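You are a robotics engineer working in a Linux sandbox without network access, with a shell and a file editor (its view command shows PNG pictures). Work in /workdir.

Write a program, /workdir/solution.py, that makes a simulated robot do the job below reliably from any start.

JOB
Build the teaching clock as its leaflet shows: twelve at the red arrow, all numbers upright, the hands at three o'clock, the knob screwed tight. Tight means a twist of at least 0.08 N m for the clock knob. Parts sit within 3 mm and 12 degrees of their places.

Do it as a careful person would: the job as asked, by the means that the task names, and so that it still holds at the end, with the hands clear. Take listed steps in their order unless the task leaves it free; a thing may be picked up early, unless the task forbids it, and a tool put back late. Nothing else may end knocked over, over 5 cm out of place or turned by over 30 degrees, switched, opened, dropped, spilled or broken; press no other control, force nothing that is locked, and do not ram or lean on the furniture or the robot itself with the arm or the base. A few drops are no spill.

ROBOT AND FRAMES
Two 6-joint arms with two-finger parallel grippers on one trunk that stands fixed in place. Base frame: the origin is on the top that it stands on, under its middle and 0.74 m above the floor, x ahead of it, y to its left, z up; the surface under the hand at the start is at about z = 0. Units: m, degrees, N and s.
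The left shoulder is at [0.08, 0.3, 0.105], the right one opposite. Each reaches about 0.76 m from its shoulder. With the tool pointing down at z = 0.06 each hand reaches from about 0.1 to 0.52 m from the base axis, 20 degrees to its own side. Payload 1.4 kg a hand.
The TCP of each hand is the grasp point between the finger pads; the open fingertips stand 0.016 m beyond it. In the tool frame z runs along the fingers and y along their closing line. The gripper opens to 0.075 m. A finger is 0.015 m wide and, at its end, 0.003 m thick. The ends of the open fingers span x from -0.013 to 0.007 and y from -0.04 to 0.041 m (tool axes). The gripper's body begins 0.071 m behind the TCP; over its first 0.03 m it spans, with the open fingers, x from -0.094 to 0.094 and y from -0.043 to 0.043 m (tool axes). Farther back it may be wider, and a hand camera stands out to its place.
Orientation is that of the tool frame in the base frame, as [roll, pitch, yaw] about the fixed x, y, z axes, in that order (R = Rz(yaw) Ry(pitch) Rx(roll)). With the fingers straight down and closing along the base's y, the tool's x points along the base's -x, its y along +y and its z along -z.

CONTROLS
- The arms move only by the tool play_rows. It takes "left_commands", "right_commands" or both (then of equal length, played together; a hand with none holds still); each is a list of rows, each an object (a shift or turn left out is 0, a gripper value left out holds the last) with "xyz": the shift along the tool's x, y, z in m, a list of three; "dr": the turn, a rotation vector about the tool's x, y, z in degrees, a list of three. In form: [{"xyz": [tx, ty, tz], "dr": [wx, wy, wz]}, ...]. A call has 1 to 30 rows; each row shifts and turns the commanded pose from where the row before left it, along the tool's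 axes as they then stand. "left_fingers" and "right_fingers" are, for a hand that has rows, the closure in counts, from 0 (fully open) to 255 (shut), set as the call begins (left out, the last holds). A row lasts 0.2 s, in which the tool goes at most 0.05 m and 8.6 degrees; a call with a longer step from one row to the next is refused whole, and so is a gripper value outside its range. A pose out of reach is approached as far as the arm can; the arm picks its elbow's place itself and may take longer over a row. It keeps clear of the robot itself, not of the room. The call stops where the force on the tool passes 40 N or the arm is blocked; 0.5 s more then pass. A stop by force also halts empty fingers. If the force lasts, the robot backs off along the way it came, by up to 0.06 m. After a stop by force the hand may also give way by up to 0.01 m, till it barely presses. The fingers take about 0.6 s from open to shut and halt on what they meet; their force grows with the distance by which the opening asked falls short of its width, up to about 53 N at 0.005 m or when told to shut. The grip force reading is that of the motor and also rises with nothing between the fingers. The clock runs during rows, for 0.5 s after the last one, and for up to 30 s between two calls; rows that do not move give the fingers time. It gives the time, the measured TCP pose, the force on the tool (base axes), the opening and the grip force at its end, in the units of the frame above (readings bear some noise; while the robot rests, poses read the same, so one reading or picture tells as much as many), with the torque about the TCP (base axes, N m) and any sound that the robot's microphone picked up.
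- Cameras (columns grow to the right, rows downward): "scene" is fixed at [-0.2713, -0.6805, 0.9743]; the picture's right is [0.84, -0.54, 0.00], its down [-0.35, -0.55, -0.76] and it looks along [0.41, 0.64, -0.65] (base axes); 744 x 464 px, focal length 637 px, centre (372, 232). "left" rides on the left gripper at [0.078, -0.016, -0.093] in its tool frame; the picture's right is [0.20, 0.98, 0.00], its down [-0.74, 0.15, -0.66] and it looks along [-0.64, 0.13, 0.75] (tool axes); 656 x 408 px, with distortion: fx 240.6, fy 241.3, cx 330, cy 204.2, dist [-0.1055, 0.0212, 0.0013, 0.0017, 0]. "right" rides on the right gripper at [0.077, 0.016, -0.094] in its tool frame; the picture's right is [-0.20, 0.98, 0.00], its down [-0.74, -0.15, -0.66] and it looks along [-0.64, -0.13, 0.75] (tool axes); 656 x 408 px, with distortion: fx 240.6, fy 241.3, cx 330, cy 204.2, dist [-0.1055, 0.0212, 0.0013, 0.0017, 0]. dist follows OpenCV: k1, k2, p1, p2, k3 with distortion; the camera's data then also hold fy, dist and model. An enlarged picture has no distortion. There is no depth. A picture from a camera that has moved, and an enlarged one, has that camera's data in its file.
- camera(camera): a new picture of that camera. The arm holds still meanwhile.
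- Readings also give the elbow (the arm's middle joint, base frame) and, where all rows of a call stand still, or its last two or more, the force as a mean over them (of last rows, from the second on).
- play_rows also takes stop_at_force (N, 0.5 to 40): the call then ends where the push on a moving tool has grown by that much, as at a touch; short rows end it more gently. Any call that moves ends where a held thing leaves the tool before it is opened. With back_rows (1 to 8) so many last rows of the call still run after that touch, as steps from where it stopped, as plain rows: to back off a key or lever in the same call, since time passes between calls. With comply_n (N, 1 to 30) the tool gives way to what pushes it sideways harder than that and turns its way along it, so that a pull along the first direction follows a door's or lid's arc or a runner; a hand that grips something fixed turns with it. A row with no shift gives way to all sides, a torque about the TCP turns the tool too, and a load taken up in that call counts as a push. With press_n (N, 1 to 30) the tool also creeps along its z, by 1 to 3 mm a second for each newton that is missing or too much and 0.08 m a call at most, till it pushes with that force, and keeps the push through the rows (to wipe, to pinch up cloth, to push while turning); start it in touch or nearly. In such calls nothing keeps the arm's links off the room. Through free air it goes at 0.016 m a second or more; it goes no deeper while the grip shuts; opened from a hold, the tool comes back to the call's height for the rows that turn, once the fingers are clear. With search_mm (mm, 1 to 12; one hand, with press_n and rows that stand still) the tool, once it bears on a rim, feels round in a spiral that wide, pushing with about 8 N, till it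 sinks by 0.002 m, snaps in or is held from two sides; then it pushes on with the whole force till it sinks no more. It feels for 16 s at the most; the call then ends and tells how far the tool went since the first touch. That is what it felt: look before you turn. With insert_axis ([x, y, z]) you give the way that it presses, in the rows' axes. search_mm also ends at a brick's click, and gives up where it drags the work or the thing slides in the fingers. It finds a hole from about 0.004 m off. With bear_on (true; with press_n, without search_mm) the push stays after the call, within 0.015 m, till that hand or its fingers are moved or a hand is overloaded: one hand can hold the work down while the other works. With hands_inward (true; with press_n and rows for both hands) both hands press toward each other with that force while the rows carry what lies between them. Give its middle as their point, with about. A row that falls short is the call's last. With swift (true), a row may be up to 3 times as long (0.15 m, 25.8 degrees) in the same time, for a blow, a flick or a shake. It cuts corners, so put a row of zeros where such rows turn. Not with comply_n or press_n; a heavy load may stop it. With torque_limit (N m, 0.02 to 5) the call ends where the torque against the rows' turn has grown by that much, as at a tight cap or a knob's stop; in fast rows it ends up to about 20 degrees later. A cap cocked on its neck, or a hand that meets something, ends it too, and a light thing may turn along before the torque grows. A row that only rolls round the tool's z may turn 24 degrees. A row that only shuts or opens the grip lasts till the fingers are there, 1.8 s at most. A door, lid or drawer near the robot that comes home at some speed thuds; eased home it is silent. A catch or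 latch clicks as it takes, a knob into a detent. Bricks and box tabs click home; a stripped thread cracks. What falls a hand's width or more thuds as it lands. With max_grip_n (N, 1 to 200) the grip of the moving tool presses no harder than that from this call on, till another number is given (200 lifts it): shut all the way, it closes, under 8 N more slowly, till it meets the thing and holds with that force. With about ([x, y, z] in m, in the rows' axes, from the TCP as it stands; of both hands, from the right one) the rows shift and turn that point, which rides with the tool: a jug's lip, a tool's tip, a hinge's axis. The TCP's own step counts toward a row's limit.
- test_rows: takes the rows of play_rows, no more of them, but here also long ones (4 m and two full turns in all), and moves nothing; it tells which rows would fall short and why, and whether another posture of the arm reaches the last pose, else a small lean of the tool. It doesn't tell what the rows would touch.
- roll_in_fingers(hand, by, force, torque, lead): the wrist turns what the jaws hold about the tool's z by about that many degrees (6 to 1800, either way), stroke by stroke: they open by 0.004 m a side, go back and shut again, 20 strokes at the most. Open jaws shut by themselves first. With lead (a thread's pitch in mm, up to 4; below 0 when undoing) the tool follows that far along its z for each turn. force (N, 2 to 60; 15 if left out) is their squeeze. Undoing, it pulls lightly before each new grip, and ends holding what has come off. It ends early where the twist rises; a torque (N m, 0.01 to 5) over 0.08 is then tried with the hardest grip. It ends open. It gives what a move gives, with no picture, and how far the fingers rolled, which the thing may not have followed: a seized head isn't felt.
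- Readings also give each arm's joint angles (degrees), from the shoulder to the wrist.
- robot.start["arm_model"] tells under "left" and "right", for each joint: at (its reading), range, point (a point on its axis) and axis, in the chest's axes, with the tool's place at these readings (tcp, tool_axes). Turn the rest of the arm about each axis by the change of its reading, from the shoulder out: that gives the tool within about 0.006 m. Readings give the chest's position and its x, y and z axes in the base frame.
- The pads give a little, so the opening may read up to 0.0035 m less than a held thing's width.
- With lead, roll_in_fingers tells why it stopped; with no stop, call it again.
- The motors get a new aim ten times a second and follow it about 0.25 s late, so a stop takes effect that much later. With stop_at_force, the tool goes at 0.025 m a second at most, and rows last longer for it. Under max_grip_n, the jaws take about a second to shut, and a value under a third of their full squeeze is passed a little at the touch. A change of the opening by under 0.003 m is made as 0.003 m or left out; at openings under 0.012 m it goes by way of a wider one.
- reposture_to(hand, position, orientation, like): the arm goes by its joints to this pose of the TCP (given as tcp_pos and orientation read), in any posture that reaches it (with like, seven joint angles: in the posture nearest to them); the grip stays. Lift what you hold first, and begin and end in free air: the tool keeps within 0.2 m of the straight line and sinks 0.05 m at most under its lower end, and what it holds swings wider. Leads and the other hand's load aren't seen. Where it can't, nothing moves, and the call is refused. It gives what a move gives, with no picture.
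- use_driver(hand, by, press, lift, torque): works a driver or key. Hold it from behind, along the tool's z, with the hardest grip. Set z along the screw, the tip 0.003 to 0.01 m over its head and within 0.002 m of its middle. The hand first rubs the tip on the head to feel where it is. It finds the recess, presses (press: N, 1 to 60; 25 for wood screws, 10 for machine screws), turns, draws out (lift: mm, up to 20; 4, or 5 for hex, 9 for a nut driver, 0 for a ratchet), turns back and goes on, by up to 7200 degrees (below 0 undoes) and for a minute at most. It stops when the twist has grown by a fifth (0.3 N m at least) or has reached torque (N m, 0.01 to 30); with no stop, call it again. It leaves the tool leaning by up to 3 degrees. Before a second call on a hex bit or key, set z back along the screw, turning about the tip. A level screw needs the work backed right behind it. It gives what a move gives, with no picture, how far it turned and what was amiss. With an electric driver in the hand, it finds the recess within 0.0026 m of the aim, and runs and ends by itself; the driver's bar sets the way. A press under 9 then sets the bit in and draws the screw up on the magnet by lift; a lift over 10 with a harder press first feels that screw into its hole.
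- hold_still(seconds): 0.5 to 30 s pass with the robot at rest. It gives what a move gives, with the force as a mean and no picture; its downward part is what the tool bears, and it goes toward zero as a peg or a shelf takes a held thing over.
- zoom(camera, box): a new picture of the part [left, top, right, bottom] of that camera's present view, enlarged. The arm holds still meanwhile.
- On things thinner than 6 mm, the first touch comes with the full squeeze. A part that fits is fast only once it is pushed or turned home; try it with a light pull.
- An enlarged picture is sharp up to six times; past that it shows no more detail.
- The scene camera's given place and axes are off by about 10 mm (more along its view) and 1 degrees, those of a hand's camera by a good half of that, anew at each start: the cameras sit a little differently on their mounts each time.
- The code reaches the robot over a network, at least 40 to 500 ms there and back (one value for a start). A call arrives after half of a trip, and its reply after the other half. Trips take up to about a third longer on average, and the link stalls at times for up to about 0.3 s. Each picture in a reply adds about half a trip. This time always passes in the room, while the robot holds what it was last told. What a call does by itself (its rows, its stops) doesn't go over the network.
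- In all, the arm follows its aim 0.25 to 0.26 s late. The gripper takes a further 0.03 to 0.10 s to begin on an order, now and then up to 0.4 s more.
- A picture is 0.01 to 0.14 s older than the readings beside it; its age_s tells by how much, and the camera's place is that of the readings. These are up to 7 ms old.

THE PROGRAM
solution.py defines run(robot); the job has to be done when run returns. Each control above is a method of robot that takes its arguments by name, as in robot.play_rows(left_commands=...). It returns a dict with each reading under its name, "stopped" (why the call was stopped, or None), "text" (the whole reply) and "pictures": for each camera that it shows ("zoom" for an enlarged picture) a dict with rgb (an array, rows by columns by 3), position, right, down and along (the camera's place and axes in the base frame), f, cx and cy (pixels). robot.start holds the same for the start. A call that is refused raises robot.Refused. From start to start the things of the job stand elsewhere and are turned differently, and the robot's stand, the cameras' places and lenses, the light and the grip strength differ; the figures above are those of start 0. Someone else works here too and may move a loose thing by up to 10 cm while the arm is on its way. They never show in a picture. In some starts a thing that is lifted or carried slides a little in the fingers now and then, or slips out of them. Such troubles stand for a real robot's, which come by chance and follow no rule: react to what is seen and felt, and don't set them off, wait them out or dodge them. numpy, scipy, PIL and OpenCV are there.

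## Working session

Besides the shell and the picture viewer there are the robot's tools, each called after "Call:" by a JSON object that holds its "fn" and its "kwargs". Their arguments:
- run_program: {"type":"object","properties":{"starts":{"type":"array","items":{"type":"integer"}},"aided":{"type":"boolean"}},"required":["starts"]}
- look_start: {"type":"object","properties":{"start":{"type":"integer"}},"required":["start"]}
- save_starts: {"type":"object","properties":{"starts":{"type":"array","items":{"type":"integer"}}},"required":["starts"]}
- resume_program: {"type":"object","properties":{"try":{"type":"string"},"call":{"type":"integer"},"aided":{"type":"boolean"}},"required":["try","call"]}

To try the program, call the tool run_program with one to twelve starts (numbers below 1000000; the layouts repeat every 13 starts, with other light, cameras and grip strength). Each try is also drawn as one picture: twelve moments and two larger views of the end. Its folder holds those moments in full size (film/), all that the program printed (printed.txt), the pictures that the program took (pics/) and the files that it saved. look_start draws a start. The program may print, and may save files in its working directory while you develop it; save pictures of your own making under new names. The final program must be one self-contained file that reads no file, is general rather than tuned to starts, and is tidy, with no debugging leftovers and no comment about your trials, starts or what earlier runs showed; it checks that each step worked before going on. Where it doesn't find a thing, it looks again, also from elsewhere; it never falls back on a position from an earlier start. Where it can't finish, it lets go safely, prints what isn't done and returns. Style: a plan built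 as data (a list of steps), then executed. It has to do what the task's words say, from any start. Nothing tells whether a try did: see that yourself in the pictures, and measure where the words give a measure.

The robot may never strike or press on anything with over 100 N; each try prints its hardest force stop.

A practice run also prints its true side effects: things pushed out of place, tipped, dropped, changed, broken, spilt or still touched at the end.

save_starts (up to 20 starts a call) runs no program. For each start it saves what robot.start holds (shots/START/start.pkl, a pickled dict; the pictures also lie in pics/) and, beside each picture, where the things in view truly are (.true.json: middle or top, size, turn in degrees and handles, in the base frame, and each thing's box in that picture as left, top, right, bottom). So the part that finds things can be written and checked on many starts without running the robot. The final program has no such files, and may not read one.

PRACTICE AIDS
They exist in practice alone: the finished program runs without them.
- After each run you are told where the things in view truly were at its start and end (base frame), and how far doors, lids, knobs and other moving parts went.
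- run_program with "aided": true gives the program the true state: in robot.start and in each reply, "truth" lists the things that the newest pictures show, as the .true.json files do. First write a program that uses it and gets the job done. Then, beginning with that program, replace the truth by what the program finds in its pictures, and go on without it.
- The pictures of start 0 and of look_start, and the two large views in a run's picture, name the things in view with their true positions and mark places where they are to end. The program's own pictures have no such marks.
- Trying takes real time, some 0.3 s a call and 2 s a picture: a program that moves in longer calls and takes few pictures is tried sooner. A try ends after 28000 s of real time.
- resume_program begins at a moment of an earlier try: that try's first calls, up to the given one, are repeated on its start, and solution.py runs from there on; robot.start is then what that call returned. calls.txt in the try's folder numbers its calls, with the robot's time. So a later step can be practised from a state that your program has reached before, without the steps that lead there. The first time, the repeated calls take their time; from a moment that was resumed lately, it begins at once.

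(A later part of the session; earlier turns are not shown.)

View /workdir/tmp/a.png

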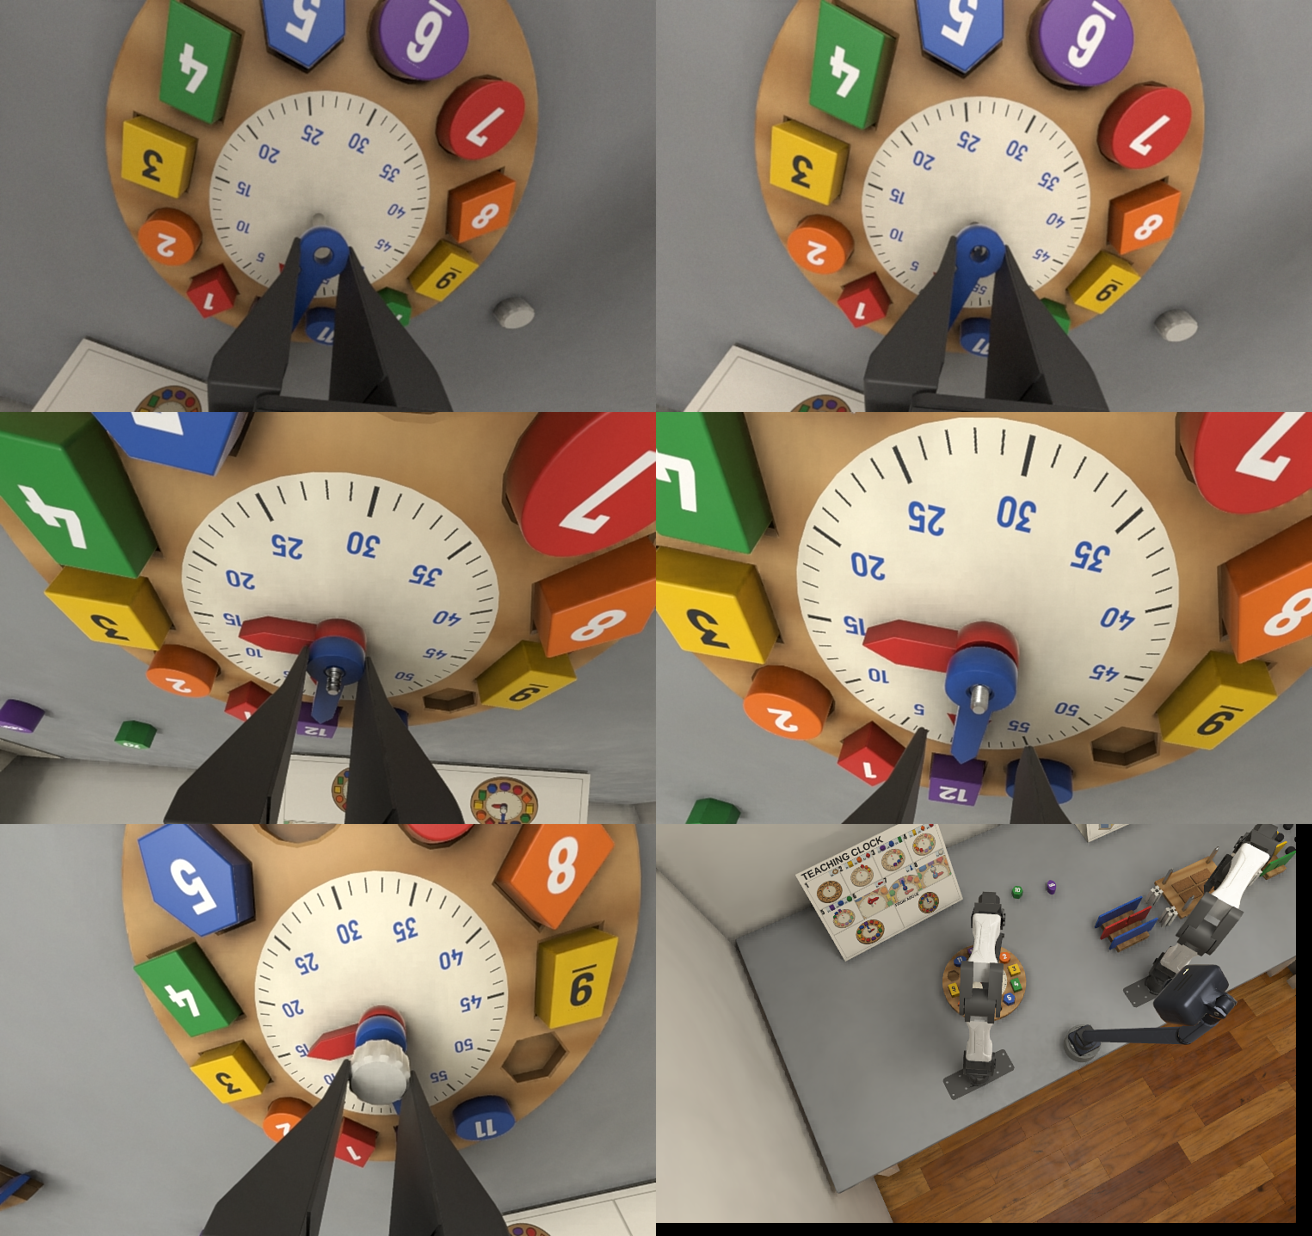

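```bash
cd /workdir; wc -l src/*.py dev/*.py; ls runs; cat src/10_geometry.py src/15_body.py src/20_kit.py
```

```text
   154 src/10_geometry.py
    58 src/15_body.py
    62 src/20_kit.py
    62 src/21_numerals.py
   281 src/30_vision.py
    82 src/32_fingers.py
   115 src/34_parts.py
   104 src/40_calibration.py
    56 src/50_room.py
   251 src/55_finding.py
   197 src/60_hand.py
    98 src/65_planner.py
    61 src/70_grips.py
   181 src/80_job.py
   121 src/85_skills.py
     4 dev/build.py
    13 dev/cases.py
    13 dev/dbg.py
    15 dev/dry.py
    35 dev/exp1.py
    34 dev/glyphs.py
    34 dev/kin0.py
     8 dev/layouts.py
    14 dev/lib.py
    62 dev/rec.py
    14 dev/run7.py
  2129 total
002_start1
003_start0
004_start0
006_start0
007_start0
008_start3
009_start11
009_start3
010_start11
010_start3
011_start11
011_start3
import copy

import cv2
import numpy as np
from scipy import ndimage
from scipy.sparse.csgraph import dijkstra
from scipy.spatial.transform import Rotation

# ---------------------------------------------------------------------------
# Frames
# ---------------------------------------------------------------------------

RAD = np.pi / 180


def turn(axis, angle):
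    """Rotation matrices about x (0), y (1) or z (2); angle may be an array."""
    c, s = np.cos(angle), np.sin(angle)
    i, j = (axis + 1) % 3, (axis + 2) % 3
    R = np.zeros(np.shape(angle) + (3, 3))
    R[..., axis, axis] = 1
    R[..., i, i] = R[..., j, j] = c
    R[..., i, j], R[..., j, i] = -s, s
    return R


def frame(R=np.eye(3), p=(0, 0, 0)):
    R, p = np.asarray(R), np.asarray(p)
    T = np.zeros(np.broadcast_shapes(R.shape[:-2], p.shape[:-1]) + (4, 4))
    T[..., :3, :3], T[..., :3, 3], T[..., 3, 3] = R, p, 1
    return T


def flat(x, y, yaw=0.0, z=0.0):
    return frame(turn(2, yaw), (x, y, z))


def inv(T):
    Rt = np.swapaxes(T[..., :3, :3], -1, -2)
    return frame(Rt, -(Rt @ T[..., :3, 3:])[..., 0])


def apply(T, points):
    return np.asarray(points) @ T[:3, :3].T + T[:3, 3]


def rotvec(R):
    return Rotation.from_matrix(R).as_rotvec()


def nudge(step):
    """Frame of a shift (first three) and a rotation vector (last three)."""
    return frame(Rotation.from_rotvec(step[..., 3:]).as_matrix(), step[..., :3])


def step_of(T):
    return np.concatenate([T[..., :3, 3], rotvec(T[..., :3, :3])], -1)


def shifted(T, dx=0.0, dy=0.0, dz=0.0):
    return frame(T[:3, :3], T[:3, 3] + (dx, dy, dz))


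def yaw_of(T):
    return np.arctan2(T[1, 0] - T[0, 1], T[0, 0] + T[1, 1])


def tilt_of(T):
    return np.arccos(np.clip(T[2, 2], -1, 1))


def wrap(angle):
    return (angle + np.pi) % (2 * np.pi) - np.pi


def heading(angle):
    return np.stack([np.cos(angle), np.sin(angle)], -1)


def lift(xy, z):
    xy = np.asarray(xy, float)
    return np.concatenate([xy, np.broadcast_to(z, xy.shape[:-1])[..., None]], -1)


def norm(v):
    return np.linalg.norm(v, axis=-1)


def unit(v):
    return v / np.maximum(norm(v), 1e-12)[..., None]


def tool_pose(point, yaw, lean=0.0):
    """Fingers down at point, the camera looking along yaw; lean tips them that way."""
    R = turn(2, yaw) @ turn(1, np.pi - np.asarray(lean))
    return frame(R, point)


# ---------------------------------------------------------------------------
# Arm kinematics
# ---------------------------------------------------------------------------

SIDES = {"left": 1, "right": -1}
JOINT_RANGE = RAD * np.array([[-148, 173], [-88, 118], [2, 175], [-88, 88], [2, 178], [-118, 118]])
MOUNT = np.array([0.06, 0.3, 0.105])
SHOULDER, UPPER_ARM, FOREARM, ELBOW_CRANK, WRIST = 0.02, 0.264, 0.245, 0.06, 0.074
TCP_OFFSET = np.array([0.044, 0.0, 0.1663])


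def mount_of(side):
    return MOUNT * (1, SIDES[side], 1)


def links(side, q):
    """Frames of turret, upper arm, forearm, wrist, wrist pivot and tool at joint angles q."""
    s, q = SIDES[side], np.asarray(q)
    turret = frame(turn(2, -s * q[..., 0]), mount_of(side))
    upper = turret @ frame(turn(1, q[..., 1]), (SHOULDER, 0, 0))
    fore = upper @ frame(turn(1, q[..., 2]), (0, 0, UPPER_ARM))
    wrist = fore @ frame(turn(1, q[..., 3]), (-ELBOW_CRANK, 0, FOREARM))
    pivot = wrist @ frame(turn(0, -s * (q[..., 4] - np.pi / 2)), (0, 0, WRIST))
    tool = pivot @ frame(turn(2, -s * q[..., 5])) @ frame(p=TCP_OFFSET)
    return turret, upper, fore, wrist, pivot, tool


def forward(side, q):
    return links(side, q)[-1]


def inverse(side, T):
    """Joint angles for tool poses T; NaN where the arm is too short."""
    s, R = SIDES[side], T[..., :3, :3]
    pivot = T[..., :3, 3] - R @ TCP_OFFSET - mount_of(side)
    azimuth = np.arctan2(pivot[..., 1], pivot[..., 0])
    local = turn(2, -azimuth) @ R
    pitch = np.arctan2(local[..., 0, 2], local[..., 2, 2]) % (2 * np.pi)
    swing = -np.arcsin(np.clip(local[..., 1, 2], -1, 1))
    rest = turn(0, -swing) @ turn(1, -pitch) @ local
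    roll = np.arctan2(rest[..., 1, 0], rest[..., 0, 0])
    out = np.hypot(pivot[..., 0], pivot[..., 1]) - SHOULDER - WRIST * np.sin(pitch)
    up = pivot[..., 2] - WRIST * np.cos(pitch)
    fore = np.hypot(FOREARM, ELBOW_CRANK)
    cosine = (out ** 2 + up ** 2 - UPPER_ARM ** 2 - fore ** 2) / (2 * UPPER_ARM * fore)
    bend = np.arccos(np.where(abs(cosine) <= 1, cosine, np.nan))
    shoulder = np.arctan2(out, up) - np.arctan2(fore * np.sin(bend), UPPER_ARM + fore * cosine)
    elbow = bend + np.arctan2(ELBOW_CRANK, FOREARM)
    return np.stack([-s * azimuth, shoulder, elbow, pitch - shoulder - elbow,
                     np.pi / 2 - s * swing, -s * roll], -1)


def joint_margin(q):
    """Distance to the nearest joint stop; negative when out of range or reach."""
    margin = np.minimum(q - JOINT_RANGE[:, 0], JOINT_RANGE[:, 1] - q).min(-1)
    return np.nan_to_num(margin, nan=-1.0)


# ---------------------------------------------------------------------------
# The robot's body as balls: x, y, z and radius
# ---------------------------------------------------------------------------

def balls(start, end, radius, count):
    return lift(np.linspace(start, end, count), radius)


LINK_BALLS = [
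    np.array([(0.015, 0, 0, 0.055)]),
    np.vstack([balls((0, 0, 0.06), (0, 0, 0.19), 0.038, 4), (0, 0, 0.25, 0.055)]),
    np.vstack([(-0.04, 0, 0.02, 0.052), balls((-0.06, 0, 0.07), (-0.06, 0, 0.2), 0.036, 4),
               (-0.06, 0, 0.245, 0.045)]),
    np.array([(0, 0, 0, 0.042), (0.0, 0, 0.04, 0.04), (-0.05, 0, 0.074, 0.036)]),
    np.array([(0, 0, 0, 0.042), (0, 0, 0.045, 0.04)]),
]
HAND_BALLS = np.vstack([
    balls((-0.044, -0.04, -0.092), (-0.044, 0.04, -0.092), 0.024, 3),
    balls((-0.078, -0.045, -0.085), (-0.078, 0.045, -0.085), 0.018, 4),
    balls((-0.01, -0.045, -0.085), (-0.01, 0.045, -0.085), 0.018, 4),
    balls((0.02, 0, -0.11), (0.055, 0, -0.11), 0.018, 2),
    balls((0.082, -0.016, -0.099), (0.082, 0.016, -0.099), 0.021, 2),
])
FINGER_BALLS = np.array([
    (0.0, 0.0012, 0.0135, 0.0035), (-0.006, 0.0012, 0.0135, 0.0035), (-0.011, 0.002, 0.007, 0.0035),
    (0.0, 0.002, 0.007, 0.004), (-0.002, 0.002, -0.001, 0.005), (-0.013, 0.002, -0.001, 0.005),
    (-0.003, 0.003, -0.013, 0.008), (-0.02, 0.002, -0.011, 0.007), (-0.004, 0.008, -0.03, 0.011),
    (-0.024, 0.002, -0.03, 0.01), (-0.005, 0.012, -0.053, 0.016), (-0.031, 0.003, -0.055, 0.015),
])
MAST_BALLS = np.vstack([(0, 0, 0.01, 0.045), (0, 0, 0.055, 0.033),
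                        balls((0, 0, 0.08), (-0.16, 0, 0.54), 0.024, 16),
                        balls((-0.16, 0, 0.54), (-0.16, 0, 0.66), 0.03, 4),
                        balls((-0.12, -0.025, 0.66), (-0.12, 0.025, 0.66), 0.045, 2)])


def foot_balls(side):
    x, y, _ = mount_of(side)
    return np.vstack([(x, y, 0.03, 0.05), balls((x, y - 0.075, -0.02), (x, y + 0.075, -0.02), 0.042, 5)])


def hand_balls(opening):
    finger = FINGER_BALLS + (0, opening / 2, 0, 0)
    return np.vstack([HAND_BALLS, finger, finger * (1, -1, 1, 1)])


def placed(T, local):
    """Balls carried by frames T, which may be many."""
    centres = local[:, :3] @ np.swapaxes(T[..., :3, :3], -1, -2) + T[..., None, :3, 3]
    return lift(centres, local[:, 3])


def gaps(these, those):
    """For each of these balls, the distance to the nearest of those."""
    square = (these[..., :3] ** 2).sum(-1)[..., None] + (those[..., :3] ** 2).sum(-1)[..., None, :] \
        - 2 * these[..., :3] @ np.swapaxes(those[..., :3], -1, -2)
    return (np.sqrt(np.maximum(square, 0)) - those[..., None, :, 3]).min(-1) - these[..., 3]


# ---------------------------------------------------------------------------
# The kit, as its leaflet shows it. Twelve o'clock is +y in every part's frame.
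# ---------------------------------------------------------------------------

BOARD_RADIUS, BOARD_TOP, BOARD_BEVEL = 0.1248, 0.018, 0.0012
DIAL_RADIUS, DIAL_TOP = 0.068, 0.0183
POCKET_RING, POCKET_FLOOR, POCKET_PLAY = 0.095, 0.009, 0.00065
POST_TOP = 0.049
ARROW = np.array([(0.0, 0.0638), (-0.0108, 0.0421), (0.0108, 0.0421)])


def ellipse(a, b, count=48):
    return heading(np.arange(count) * 2 * np.pi / count) * (a, b)


def box(a, b):
    return np.array([(a, b), (-a, b), (-a, -b), (a, -b)])


def edge_normals(outline):
    along = unit(np.roll(outline, -1, 0) - outline)
    return along[:, ::-1] * (1, -1)


def grown(outline, by):
    """The anticlockwise polygon with every side moved outward."""
    after = edge_normals(outline)
    before = np.roll(after, 1, 0)
    return outline + by * (after + before) / (1 + (after * before).sum(1))[:, None]


def samples(outline, spacing, inset=0.0):
    """Points spread along a closed polygon, with the outward normal at each."""
    ends = np.roll(outline, -1, 0)
    length = norm(ends - outline)
    total = np.concatenate([[0], np.cumsum(length)])
    count = max(int(total[-1] / spacing), 4)
    at = (np.arange(count) + 0.5) * total[-1] / count
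    side = np.searchsorted(total, at) - 1
    run = at - total[side]
    keep = (length[side] < 4 * inset) | ((run > inset) & (run < length[side] - inset))
    points = outline[side] + (ends - outline)[side] * (run / length[side])[:, None]
    return points[keep], edge_normals(outline)[side][keep]


OUTLINES = {
    "diamond": ellipse(0.0175, 0.0215, 4),
    "circle": ellipse(0.0165, 0.0165),
    "square": box(0.0145, 0.0145),
    "oblong": box(0.012, 0.018),
    "hexagon": ellipse(0.018, 0.018, 6),
    "oval": ellipse(0.0195, 0.0135),
}
BLOCK_SHAPES = ["diamond", "circle", "square", "oblong", "hexagon", "oval",
                "circle", "diamond", "oblong", "hexagon", "oval", "square"]
BLOCK_COLOURS = ["red", "orange", "yellow", "green", "blue", "purple"] * 2


def pocket_centre(number):
    return POCKET_RING * heading(np.pi / 2 - number * np.pi / 6)
```

```bash
cd /workdir; cat src/60_hand.py src/65_planner.py src/70_grips.py
```

```text
# ---------------------------------------------------------------------------
# One arm with its gripper and camera
# ---------------------------------------------------------------------------

ROW_SHIFT, ROW_TURN, MAX_ROWS = 0.04, 7.5 * RAD, 30
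JOINT_MARGIN = 3 * RAD
MIN_BEND = 30 * RAD
TRAIL_GAIN = 0.2  # the share of the arm's trailing that the next move makes up for


class Trouble(Exception):
    """A step did not go as planned."""


def usable(q):
    return (joint_margin(q) > JOINT_MARGIN) & (q[..., 2] > MIN_BEND)


def between(a, b, count):
    return a + (b - a) * np.linspace(0, 1, count + 1)[:, None]


def joint_path(corners, pitch=RAD):
    legs = [between(a, b, int(abs(b - a).max() / pitch) + 1)[1:] for a, b in zip(corners, corners[1:])]
    return np.vstack([corners[0]] + legs)


def straight(start, end, count=24):
    """Poses along the straight line between two poses."""
    share = np.linspace(0, 1, count + 1)[:, None]
    turned = Rotation.from_rotvec(share * rotvec(end[:3, :3] @ start[:3, :3].T)).as_matrix()
    return frame(turned @ start[:3, :3], between(start[:3, 3], end[:3, 3], count))


def rows_through(poses, pace):
    """Rows that lead along the poses, each at most pace times the longest allowed."""
    steps = step_of(inv(poses[:-1]) @ poses[1:])
    effort = np.maximum(norm(steps[:, :3]) / ROW_SHIFT, norm(steps[:, 3:]) / ROW_TURN) / pace
    spent = np.concatenate([[0], np.cumsum(effort + 1e-9)])
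    marks = np.interp(np.linspace(0, spent[-1], int(spent[-1]) + 2), spent, np.arange(len(poses)))
    index = np.minimum(marks.astype(int), len(steps) - 1)
    stops = poses[index] @ nudge(steps[index] * (marks - index)[:, None])
    return [{"xyz": step[:3].tolist(), "dr": (step[3:] / RAD).tolist()}
            for step in step_of(inv(stops[:-1]) @ stops[1:])]


class Camera:
    """Takes enlarged pictures of given places and keeps their colours true."""

    def __init__(self, robot, name, calibration):
        self.robot, self.name, self.calibration = robot, name, calibration
        self.lens = robot.start["pictures"][name]
        self.balance = white_balance(View(self.lens))

    def raw_pixels(self, local):
        x = local[..., :2] / np.maximum(local[..., 2:], 0.01)
        k1, k2 = self.lens.get("dist", (0, 0))[:2]
        r2 = np.minimum((x ** 2).sum(-1, keepdims=True), 4)
        return self.lens["f"] * x * (1 + k1 * r2 + k2 * r2 ** 2) + (self.lens["cx"], self.lens["cy"])

    def in_sight(self, local, border=0.0):
        size = np.array(self.lens["rgb"].shape[1::-1])
        return (abs(self.raw_pixels(local) / size - 0.5) < 0.5 - border).all(-1) & (local[..., 2] > 0.03)

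    def snap(self, points=None):
        size = np.array(self.lens["rgb"].shape[1::-1])
        middle, share = size / 2, 1.0
        if points is not None:
            uv = np.clip(self.raw_pixels(apply(inv(self.eye), points)), 0, size)
            middle, share = (uv.min(0) + uv.max(0)) / 2, np.clip((np.ptp(uv, axis=0) / size).max(), 1 / 6, 1)
        half = share * size / 2
        middle = np.clip(middle, half, size - half)
        reply = self.robot.zoom(camera=self.name, box=[int(round(v)) for v in (*(middle - half), *(middle + half))])
        view = View(reply["pictures"]["zoom"], self.balance)
        view.camera = self
        self.place(view)
        return view


class SceneCamera(Camera):
    def __init__(self, robot, calibration):
        super().__init__(robot, "scene", calibration)
        self.given = View(self.lens).given
        self.grip = np.eye(4)

    @property
    def eye(self):
        return self.given @ nudge(self.calibration.errors("scene"))

    def anchor_pose(self, view, state=None):
        return self.given @ nudge(self.calibration.errors("scene", state))

    def place(self, view):
        view.pose = self.eye


class Hand(Camera):
    def __init__(self, robot, side, calibration):
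        super().__init__(robot, side, calibration)
        self.read(robot.start)
        self.aim = self.reading
        self.mount = inv(self.reading) @ View(self.lens).given
        self.grip = inv(self.mount)
        self.fingers_known = False
        self.load = None

    def read(self, reply):
        self.reply = reply
        angles = Rotation.from_euler("xyz", reply[f"{self.name}_orientation"], degrees=True)
        self.reading = frame(angles.as_matrix(), reply[f"{self.name}_tcp_pos"])
        self.q = inverse(self.name, self.reading)
        if np.isnan(self.q).any():
            self.q = np.delete(reply[f"{self.name}_joint angles"], 2) * RAD
        self.opening = reply[f"{self.name}_grip_width"]
        self.force = np.array(reply[f"{self.name}_ft_force"])

    def real(self, q):
        return true_tool(self.name, q, self.calibration.errors(self.name))

    def solve(self, T):
        return readings_for(self.name, T, self.calibration.errors(self.name))

    @property
    def pose(self):
        return self.real(self.q)

    @property
    def eye(self):
        return self.pose @ inv(self.grip)

    def anchor_pose(self, view, state=None):
        return true_tool(self.name, view.q, self.calibration.errors(self.name, state))

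    def place(self, view):
        if not hasattr(view, "q"):
            q = inverse(self.name, view.given @ inv(self.mount))
            view.q = self.q = self.q if np.isnan(q).any() else q
            view.opening = self.opening
        view.pose = self.real(view.q) @ inv(self.grip)

    def body(self, q, opening=None):
        """Balls of the arm's links, and of the gripper, at readings q."""
        errors = self.calibration.errors(self.name)
        frames = [foot_error(self.name, errors) @ T for T in links(self.name, bent(q, errors))]
        arm = np.concatenate([placed(T, local) for T, local in zip(frames, LINK_BALLS)], -2)
        tool = frames[-1] @ nudge(errors[15:])
        return arm, placed(tool, hand_balls(self.opening if opening is None else opening)), tool

    def play(self, rows, opening=None, **options):
        """Plays the rows and tells why they were stopped, if they were."""
        if opening is not None:
            options[f"{self.name}_fingers"] = int(round(255 * (1 - np.clip(opening / FULL_OPENING, 0, 1))))
        for first in range(0, len(rows), MAX_ROWS):
            part = rows[first:first + MAX_ROWS]
            self.read(self.robot.play_rows(**{f"{self.name}_commands": part}, **options))
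            if self.reply["stopped"]:
                self.aim = self.reading
                return self.reply["stopped"]
            for row in part:
                self.aim = self.aim @ nudge(np.concatenate([row["xyz"], np.multiply(row["dr"], RAD)]))
        self.aim = self.aim @ nudge(TRAIL_GAIN * step_of(inv(self.aim) @ self.reading))
        return None

    def wait(self, count, **options):
        return self.play([{"xyz": [0, 0, 0], "dr": [0, 0, 0]}] * count, **options)

    def follow(self, corners, pace=1.0, **options):
        """Goes by joint lines through the corners, in free air."""
        poses = forward(self.name, joint_path(corners))
        poses[0] = self.aim
        return self.play(rows_through(poses, pace), **options)

    def glide(self, poses, pace, **options):
        """Moves in straight lines through these true poses."""
        marks = [self.aim]
        for T in poses:
            q = self.solve(T)
            marks.append(forward(self.name, q) if joint_margin(q) > 0 else self.reading @ inv(self.pose) @ T)
        rows = [row for a, b in zip(marks, marks[1:]) for row in rows_through(straight(a, b), pace)]
        return self.play(rows, **options)

    def approach(self, T, pace=0.4, **options):
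        return self.glide([T], pace, **options)

    def rise(self, height, **options):
        return self.approach(shifted(self.pose, dz=height), **options)

    def reach(self, T, tolerance=0.001, tries=3, **options):
        """Approaches T until the readings show the tool there."""
        for _ in range(tries):
            if self.approach(T, **options):
                raise Trouble(f"the {self.name} arm was stopped: {self.reply['stopped']}")
            miss = step_of(inv(self.pose) @ T)
            if norm(miss[:3]) < tolerance and norm(miss[3:]) < 15 * tolerance:
                return


# ---------------------------------------------------------------------------
# Paths that touch nothing
# ---------------------------------------------------------------------------

SAFE = np.array([0.03, 0.02, 0.03])  # to the room, to the robot itself, to things on the table
JOINT_COST = np.array([1.5, 1.3, 1.0, 0.6, 0.6, 0.5])


def load_balls(shape):
    """Balls that fill a part, in its own frame."""
    radius = min(shape.height / 2, 0.006)
    rim = shape.rim[::5] - (radius - shape.rounding) * shape.normals[::5]
    return lift(np.vstack([lift(rim, z) for z in {radius, shape.height - radius}]), radius + 0.001)


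class Space:
    """The free space of one arm, as things stand."""

    def __init__(self, hand, other, room, solids, opening=None, load=None):
        self.hand, self.room, self.solids, self.opening = hand, room, solids, opening
        self.load = np.zeros((0, 4)) if load is None else load
        self.fixed = np.vstack([MAST_BALLS[:12], foot_balls(other.name)])
        self.other = np.vstack(other.body(other.q)[:2])

    def gaps(self, q, ignore_other=False):
        """Least distances to the room, to the robot itself and to the table with its things."""
        valid = np.isfinite(q).all(-1)
        arm, grip, tool = self.hand.body(np.nan_to_num(q), self.opening)
        grip = np.concatenate([grip, placed(tool, self.load)], -2)
        every = np.concatenate([arm[..., 1:, :], grip], -2)
        foot = foot_balls(self.hand.name)
        own = np.concatenate([np.broadcast_to(foot, arm.shape[:-2] + foot.shape), arm[..., :9, :]], -2)
        robot = self.fixed if ignore_other else np.vstack([self.fixed, self.other])
        to_robot = np.minimum(gaps(every, robot).min(-1), gaps(grip, own).min(-1) + 0.008)
        to_low = every[..., 2] - every[..., 3]
        low = to_low < 0.11
        to_low[low] = np.minimum(to_low[low], solid_gaps(every[low], self.solids))
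        found = np.stack([self.room.gaps(every).min(-1), to_robot, to_low.min(-1)], -1)
        return np.where(valid[..., None], found, -1.0)

    def is_free(self, q, share=1.0):
        return usable(q) & (self.gaps(q) > share * SAFE).all(-1)

    def waypoints(self, q):
        """Postures above this one and drawn in toward the arm's foot."""
        hand = self.hand
        T = hand.real(q)
        inward = unit(lift((mount_of(hand.name) - T[:3, 3])[:2], 0))
        moves = [(0, 0.03), (0, 0.06), (0.03, 0.04), (0.08, 0.06), (0.15, 0.08), (0.08, 0.0), (-0.06, 0.05)]
        near = hand.solve(np.array([shifted(T, *(back * inward + (0, 0, up))) for back, up in moves]))
        raised = q + RAD * np.array([(0, -10, 0, 0, 0, 0), (0, -15, 0, 15, 0, 0), (0, -30, 15, 5, 0, 0)])
        drawn = np.array([(q[0], shoulder * RAD, elbow * RAD, 80 * RAD, np.pi / 2, q[5])
                          for shoulder, elbow in ((-15, 105), (5, 75))])
        return np.vstack([near, raised, drawn])

    def path(self, start, goal, random):
        """Corners of a free joint path, or None. Near its ends it may be as tight as they are."""
        ends = np.array([start, goal])
        end_gaps = self.gaps(ends) - 0.002
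        end_points = forward(self.hand.name, ends)[:, :3, 3]

        def clear(q, share):
            away = norm(forward(self.hand.name, q)[:, None, :3, 3] - end_points)
            allowed = end_gaps + np.maximum(away - 0.01, 0)[..., None] * (0.05, 0.05, 0.25)
            return (self.gaps(q) >= np.minimum(allowed.min(1), share * SAFE)).all(-1)

        extra = np.vstack([self.waypoints(start), self.waypoints(goal)])
        for share, count in ((1.0, 0), (1.0, 60), (0.5, 200)):
            nodes = np.vstack([extra, travel_postures(random, count, ends)])
            nodes = nodes[usable(nodes)]
            nodes = np.vstack([ends, nodes[clear(nodes, share)]])
            cost = (abs(nodes[:, None] - nodes) * JOINT_COST).max(-1) + 0.15
            checked = set()
            for _ in range(150):
                before = dijkstra(cost, indices=1, return_predecessors=True)[1]
                if before[0] < 0:
                    break
                route = [0]
                while route[-1] != 1:
                    route.append(before[route[-1]])
                for a, b in zip(route, route[1:]):
                    if (a, b) not in checked and not clear(joint_path(nodes[[a, b]], 2 * RAD), share).all():
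                        cost[a, b] = cost[b, a] = np.inf
                        break
                    checked.add((a, b))
                else:
                    return nodes[route]
        return None


def travel_postures(random, count, ends):
    """Random postures with the hand high and pointing more or less down."""
    low, high = ends.min(0), ends.max(0)
    q = random.uniform((low[0] - 0.5, -0.6, 0.8, 0.6, 1.2, low[5] - 0.5),
                       (high[0] + 0.5, 0.9, 2.3, 1.5, 1.95, high[5] + 0.5), (count, 6))
    return q[abs(q[:, 1:4].sum(1) - 2.8) < 0.7]


# ---------------------------------------------------------------------------
# Ways to hold a part
# ---------------------------------------------------------------------------

PAD = np.array([-0.003, 0.0, 0.011])
TIP_CORNERS = np.array([(0.0032, 0, FINGER_END), (-0.0083, 0, FINGER_END), (-0.0285, 0, -0.01)])
LEANS = RAD * np.array([0, 10, -10, 20, -20, 28, 35, 42])
HOVER = 0.035
GRIP_PLAY, RELEASE_PLAY = 0.016, 0.007


class Grip:
    """A pose of the tool in a part's frame, the width that it closes on, and how much it is disliked."""

    def __init__(self, pose, width, cost):
        self.pose, self.width, self.cost = pose, width, cost


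def closing_lines(shape):
    """Where on the part the fingers can close, along which direction, and at what cost."""
    outline = shape.outlines[0]
    if shape is KNOB or shape.is_round:
        return [((0, 0), angle * RAD, 0.0) for angle in range(0, 180, 15)]
    if shape not in BLOCKS:
        return [((0, 0), angle * RAD, abs(angle) / 40) for angle in (-15, -8, 0, 8, 15)]
    if len(outline) > 8:
        return [((0, 0), np.pi / 2, 0.0), ((0, 0), 0.0, 0.8)]
    return [((0, 0), np.arctan2(y, x), 0.0) for x, y in edge_normals(outline)[:len(outline) // 2]]


def grip_at(point, yaw, lean, lowest, pad=PAD):
    """The tool's pose with its pads over point and the fingers' ends at the height lowest."""
    T = tool_pose((0, 0, 0), yaw, lean)
    return shifted(T, *(point - apply(T, pad)[:2]), lowest - apply(T, TIP_CORNERS)[:, 2].min())


def grips_of(shape):
    lowest = 0.012 if shape in BLOCKS else 0.0045 if shape is KNOB else 0.0025
    pad = PAD * (0, 1, 1) if shape is KNOB else PAD
    return [Grip(grip_at(np.array(point), angle + side, lean, lowest, pad), np.ptp(shape.outlines[0] @ heading(angle)),
                 cost + (lean / (22 * RAD)) ** 2 + 100 * (shape is KNOB and lean != 0))
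            for point, angle, cost in closing_lines(shape) for side in (np.pi / 2, -np.pi / 2) for lean in LEANS]


def posture_cost(space, poses):
    """How awkward it is to work at each of these tool poses from above; infinite where it can't be done."""
    q = space.hand.solve(poses)
    above = space.hand.solve(flat(0, 0, 0, HOVER) @ poses)
    cost = np.full(len(poses), np.inf)
    good = usable(q) & usable(above) & (abs(q - above).max(-1) < 0.7)
    if good.any():
        q, above = q[good], above[good]
        gap = np.minimum(space.gaps(q, ignore_other=True), space.gaps(above, ignore_other=True))
        least, ample = np.array([0.006, 0.004, 0.0005]), np.array([0.04, 0.025, 0.005])
        tight = np.clip((ample - gap) / (ample - least), 0, None)
        cramped = np.clip(1 - np.minimum(joint_margin(q), joint_margin(above)) / (12 * RAD), 0, 1)
        stretched = np.clip((55 * RAD - above[:, 2]) / (25 * RAD), 0, 1)
        cost[good] = np.where((tight < 1).all(-1), tight ** 2 @ (4, 3, 2) + cramped + stretched, np.inf)
    return cost
```

```bash
cd /workdir; cat src/80_job.py src/85_skills.py
```

```text
# ---------------------------------------------------------------------------
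# The work place: what is known of it, and looking
# ---------------------------------------------------------------------------

def cube(centre, half):
    return centre + prism(box(half, half), -half / 2, half / 2)


class Workshop:
    def __init__(self, robot):
        self.robot = robot
        self.random = np.random.default_rng(0)
        self.calibration = Calibration()
        self.hands = [Hand(robot, side, self.calibration) for side in SIDES]
        self.scene = SceneCamera(robot, self.calibration)
        self.room = Room()
        self.loose = {}
        self.seated = []
        self.board_known = False
        self.caution = 0.03

    @property
    def board(self):
        return self.calibration.board

    def other(self, hand):
        return self.hands[hand is self.hands[0]]

    def places(self):
        return {**self.loose, **{shape: self.board @ shape.seat for shape in self.seated}}

    def space(self, hand, opening=None, without=None, carrying=True):
        solids = board_solids(self.board) if self.board_known else []
        solids += [standing_solid(apply(T, piece)) for shape, T in self.places().items() if shape is not without
                   for piece in shape.pieces]
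        if self.caution:
            solids.append(solid(np.array([(0, 0, 0.04 + self.caution)]), np.array([(0, 0, 1)])))
        load = placed(hand.load[1], load_balls(hand.load[0])) if hand.load and carrying else None
        return Space(hand, self.other(hand), self.room, solids, opening, load)

    def travel(self, hand, q, opening=None):
        widest = max(hand.opening, opening or 0)
        corners = self.space(hand, widest).path(hand.q, q, self.random)
        if corners is None:
            raise Trouble(f"no free way for the {hand.name} arm")
        stopped = hand.follow(corners, opening=opening)
        if stopped:
            raise Trouble(f"the {hand.name} arm was stopped: {stopped}")

    def park(self, hand):
        """Folds the arm up, turned away from the other one if there is room."""
        turrets = RAD * np.array([-60, -45, -75, -30, -15, 0, -90, 15, 30, 45])
        q = np.array([(turret, -12 * RAD, 105 * RAD, 75 * RAD, np.pi / 2, 0) for turret in turrets])
        gap = np.minimum(self.space(hand).gaps(q)[:, :2], 0.07).min(1)
        best = q[np.argmax(gap - 0.001 * np.arange(len(q)))]
        if abs(hand.q - best).max() > 5 * RAD:
            self.travel(hand, best)

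    def snap(self, camera, points=None):
        """A picture, with everything that the robot and its loads cover marked as hidden."""
        view = camera.snap(points)
        view.hide_balls(MAST_BALLS)
        for hand in self.hands:
            arm, grip, tool = hand.body(hand.q)
            view.hide_balls(np.vstack([arm, foot_balls(hand.name)]))
            if hand is camera:
                for piece in finger_pieces(hand.opening):
                    view.hide(apply(tool, piece))
                view.hide_balls(grip[:len(HAND_BALLS) - 4])
            else:
                view.hide_balls(grip)
        view.hidden = cv2.dilate(view.hidden, np.ones((5, 5), np.uint8))
        return view

    def without(self, view, shapes):
        """The view with these parts, where they are thought to be, marked as hidden too."""
        masked = copy.copy(view)
        masked.hidden = view.hidden.copy()
        places = self.places()
        places.update({hand.load[0]: hand.pose @ hand.load[1] for hand in self.hands if hand.load})
        for shape in shapes:
            for piece in shape.pieces if shape in places else []:
                masked.hide(apply(places[shape], piece + 0.001 * unit(piece - piece.mean(0))))
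        return masked

    def fit_board(self, view, guess, reach):
        reaches = [r for r in (0.025, 0.015, 0.01, 0.006, 0.004, 0.002, 0.001, 0.0007) if r <= reach]
        empty = [number for number, shape in enumerate(BLOCKS, 1) if shape not in self.seated]
        T = inv(view.pose) @ guess
        prior = near_pose(T, 0.01 + reach, 2 * RAD + 2 * reach)
        fit = fit_pose(self.without(view, SHAPES), board_model(empty), T, reaches, prior)
        return fit if fit and fit.support > 0.55 and fit.count > 40 else None

    def see_board(self, view):
        """Locates the board in the view and learns from it; gives its fit, or None."""
        fit = self.fit_board(view, self.board, 0.004) if self.board_known else None
        if not fit:
            guesses = spot_board(view) + [self.board] * self.board_known
            fits = [self.fit_board(view, guess, 0.025) for guess in guesses]
            fits = [self.fit_board(view, view.pose @ rough.pose @ flat(0, 0, hours * np.pi / 6), 0.002)
                    for rough in fits if rough for hours in range(12)]
            fit = max(filter(None, fits), key=lambda found: found.support, default=None)
        if fit:
            camera = view.camera
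            if not self.board_known:
                self.calibration.restart_board(view.pose @ fit.pose)
            if not self.calibration.take(lambda state: camera.anchor_pose(view, state), fit, camera.grip):
                return None
            self.board_known = True
            camera.place(view)
        return fit

    def viewpoints(self, hand, points, distance, count=12000):
        """Free postures from which the hand's camera sees the points, the best first."""
        middle = points.mean(0)
        offset = middle - mount_of(hand.name)
        turret = -SIDES[hand.name] * np.arctan2(offset[1], offset[0])
        q = self.random.uniform((turret - 0.8, -0.6, 0.6, 0.0, 0.8, -1.9), (turret + 0.8, 1.3, 2.5, 1.47, 2.35, 1.9),
                                (count, 6))
        tool = hand.real(q)
        eye = tool @ inv(hand.grip)
        local = np.einsum("nij,pj->npi", inv(eye), lift(points, 1.0))[..., :3]
        ray = middle - eye[:, :3, 3]
        centre = local.mean(1)
        cost = 3 * abs(np.log(norm(ray) / distance)) + 6 * (1 + unit(ray)[:, 2]) \
            + 4 * np.maximum(centre[:, 1] / norm(centre) + 0.2, 0) + 3 * (1 - hand.in_sight(local, 0.03).mean(1))
        fit = usable(q) & hand.in_sight(centre, 0.1) & (tool[:, 2, 2] < -0.5) & (tool[:, 2, 3] > 0.07)
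        order = np.flatnonzero(fit)[np.argsort(cost[fit])][:250]
        order = order[self.space(hand, FULL_OPENING).is_free(q[order], 1.3)] if len(order) else order
        return q[order], cost[order]

    def learn_fingers(self, hand, views):
        fits = [find_fingers(view, inv(hand.mount), view.opening) for view in views]
        fits = [fit for fit in fits if fit and fit.support > 0.8]
        if fits:
            hand.grip = nudge(np.median([step_of(fit.pose) for fit in fits], 0))
        return bool(fits)

    def calibrate(self, hand):
        """Finds the fingers in the hand's picture, then looks at the board from several sides."""
        visited = []
        for distance in (0.3, 0.25, 0.2, 0.17, 0.15, 0.2, 0.25, 0.3):
            if len(visited) == 5:
                break
            ring = apply(self.board, lift(ellipse(0.09, 0.09, 8), BOARD_TOP))
            q, cost = self.viewpoints(hand, ring, distance)
            if not len(q):
                continue
            for earlier in visited:
                cost = cost + 2.5 * np.exp(-(norm((q - earlier) * (1, 1, 1, 1.5, 1.5, 0.6)) / 0.7) ** 2)
            self.travel(hand, q[cost.argmin()], FULL_OPENING)
            if not hand.fingers_known:
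                close = hand.snap(apply(hand.pose, prism(box(0.03, 0.065), -0.03, 0.03)))
                hand.fingers_known = self.learn_fingers(hand, [close])
            if hand.fingers_known and self.see_board(self.snap(hand, cube(self.board[:3, 3], 0.13))):
                visited.append(hand.q)
        if len(visited) < 2:
            raise Trouble(f"the {hand.name} camera could not be set by the board")

    def see_part(self, view, shape):
        """Locates a loose part in the view, near where it was; tells whether that worked."""
        others = self.without(view, [s for s in SHAPES if s is not shape and s.colour == shape.colour])
        fit = track(others, shape, self.loose[shape], 0.008)
        fit = fit and best_turn(others, shape, fit)
        if not fit or fit.support < (0.6 if shape is KNOB else 0.8):
            blobs = sorted(find_blobs(view, [shape.colour]), key=lambda b: norm(b.middle - self.loose[shape][:3, 3]))
            found = (recognise(view, blob, [s for s in SHAPES if s.colour == shape.colour]) for blob in blobs[:3])
            fit = next((best[2] for best in found if best and best[1] is shape), None)
        if fit:
            self.loose[shape] = view.pose @ fit.pose
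        return bool(fit)

    def see_load(self, view, hand, sunk=0.0, fresh=False):
        """Locates the part between the fingers, whose lowest sunk metres may be hidden."""
        shape, held = hand.load
        fit = track_held(view, shape, hand.grip, held, sunk, fresh)
        if fit:
            hand.load = shape, inv(hand.grip) @ fit.pose
        return fit


# ---------------------------------------------------------------------------
# Handling the parts
# ---------------------------------------------------------------------------

def levelled(T):
    return flat(T[0, 3], T[1, 3], yaw_of(T), T[2, 3])


class Builder(Workshop):
    def take_costs(self, hand, shape, T, grips, play):
        poses = T @ np.array([grip.pose for grip in grips])
        widths = np.round([grip.width for grip in grips], 3)
        cost = np.zeros(len(grips))
        for width in set(widths):
            same = widths == width
            cost[same] = posture_cost(self.space(hand, width + play, shape, carrying=False), poses[same])
        return cost

    def choose_grip(self, shape):
        grips = grips_of(shape)
        best = np.inf, None, None
        for hand in self.hands:
            cost = self.take_costs(hand, shape, self.loose[shape], grips, GRIP_PLAY) + [grip.cost for grip in grips]
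            seat = self.take_costs(hand, shape, self.board @ shape.seat, grips, RELEASE_PLAY)
            cost += seat.reshape(-1, len(LEANS)).min(0)[np.arange(len(grips)) % len(LEANS)] if shape is KNOB else seat
            if cost.min() < best[0]:
                best = cost.min(), hand, grips[cost.argmin()]
        return best

    def sight_part(self, hand, shape, margin):
        before = self.loose[shape]
        if not self.see_part(self.snap(hand, cube(apply(before, shape.middle), shape.radius + margin)), shape):
            del self.loose[shape]
            raise Trouble(f"the {shape.name} is not where it was")
        if shape is KNOB:
            self.loose[shape] = flat(*self.loose[shape][:2, 3], yaw_of(before), self.loose[shape][2, 3])
        change = step_of(inv(before) @ self.loose[shape])
        if norm(change[:2]) > 0.025 or norm(change[3:]) > 20 * RAD:
            raise Trouble(f"the {shape.name} lies otherwise than was thought")
        return levelled(self.loose[shape])

    def pick(self, hand, shape, grip):
        self.park(self.other(hand))
        self.travel(hand, hand.solve(shifted(self.loose[shape] @ grip.pose, dz=HOVER)),
                    min(grip.width + 0.03, FULL_OPENING))
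        goal = self.sight_part(hand, shape, 0.025) @ grip.pose
        hand.reach(shifted(goal, dz=shape.height - 0.004), 0.003, opening=grip.width + GRIP_PLAY)
        goal = self.sight_part(hand, shape, 0.01) @ grip.pose
        hand.reach(goal, 0.002, pace=0.2)
        hand.wait(4, opening=0.0)
        if abs(hand.opening - grip.width + 0.001) > 0.004:
            hand.wait(3, opening=grip.width + GRIP_PLAY)
            hand.rise(HOVER)
            raise Trouble(f"the fingers missed the {shape.name}")
        held = inv(hand.pose) @ self.loose.pop(shape)
        hand.load = shape, shifted(held, dy=-held[1, 3])
        close = self.snap(hand, cube(apply(hand.pose @ held, shape.middle), shape.radius + 0.008))
        self.see_load(close, hand, fresh=True)
        hand.reach(shifted(goal, dz=HOVER), 0.005)

    def sight_seat(self, hand, sunk=0.0):
        """Looks at the held part and the board; gives the part's pose in the board's frame."""
        shape, held = hand.load
        view = self.snap(hand, cube((hand.pose @ held)[:3, 3], 0.065))
        if not self.see_load(view, hand, sunk):
            raise Trouble(f"the {shape.name} is not seen in the fingers")
        fit = self.see_board(view)
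        if not fit:
            raise Trouble("the board is not where it was")
        return inv(fit.pose) @ hand.grip @ hand.load[1]

    def carried_to(self, hand, now, aim):
        """The tool's pose that takes the held part from now to aim, both in the board's frame."""
        return self.board @ aim @ inv(now) @ inv(self.board) @ hand.pose

    def align(self, hand, seat, mouth):
        """Brings the held part to just over the mouth of its seat, by eye; gives the tool's pose there."""
        over, aim = shifted(seat, dz=mouth + 0.027), shifted(seat, dz=mouth + 0.005)
        now = inv(self.board) @ hand.pose @ hand.load[1]
        for attempt in range(6):
            if norm(step_of(inv(aim) @ now)[:2]) > 0.012:
                self.travel(hand, hand.solve(self.carried_to(hand, now, over)))
            elif attempt:
                hand.reach(self.carried_to(hand, now, aim), 0.003, pace=0.2)
            now = self.sight_seat(hand)
            miss = step_of(inv(aim) @ now)
            if norm(miss[:2]) < 0.0025 and abs(miss[2]) < 0.003 and norm(miss[3:]) < 2 * RAD:
                return self.carried_to(hand, now, aim)
        raise Trouble(f"the {hand.load[0].name} does not come over its place")

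    def insert(self, hand):
        shape, held = hand.load
        seat = shape.seat
        mouth = (BOARD_TOP if shape in BLOCKS else POST_TOP) - seat[2, 3]
        for _ in range(4):
            goal = self.align(hand, seat, mouth)
            hand.glide([shifted(goal, dz=-0.002), shifted(goal, dz=-mouth - 0.0065)], 0.06, stop_at_force=18)
            self.calibration.loosen_board(0.002, RAD)
            miss = step_of(inv(seat) @ self.sight_seat(hand, mouth + 0.001 if shape in BLOCKS else 0))
            if norm(miss[:2]) < 0.003 and miss[2] < 0.003 and norm(miss[3:]) < 7 * RAD:
                break
            hand.reach(goal, 0.003, pace=0.15)
        else:
            raise Trouble(f"the {shape.name} does not go into its place")
        hand.wait(3, opening=hand.opening + RELEASE_PLAY)
        hand.load = None
        self.seated.append(shape)
        hand.rise(HOVER)
        view = self.snap(hand, cube((self.board @ seat)[:3, 3], 0.06))
        return self.see_seated(view, shape, self.see_board(view))

    def see_seated(self, view, shape, board):
        """The pose of a part in the frame of its seat, or None if it is not seen near there."""
        T = board.pose @ shape.seat
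        model = upper_part(shape, BOARD_TOP - POCKET_FLOOR if shape in BLOCKS else 0)
        others = self.without(view, [s for s in self.seated if s is not shape and s.colour == shape.colour])
        prior = near_pose(T, 0.002, np.array([2, 2, 10]) * RAD)
        fit = fit_pose(others, model, T, [0.002, 0.001, 0.0007], prior, 12)
        return inv(T) @ fit.pose if fit and fit.support > 0.5 else None
```

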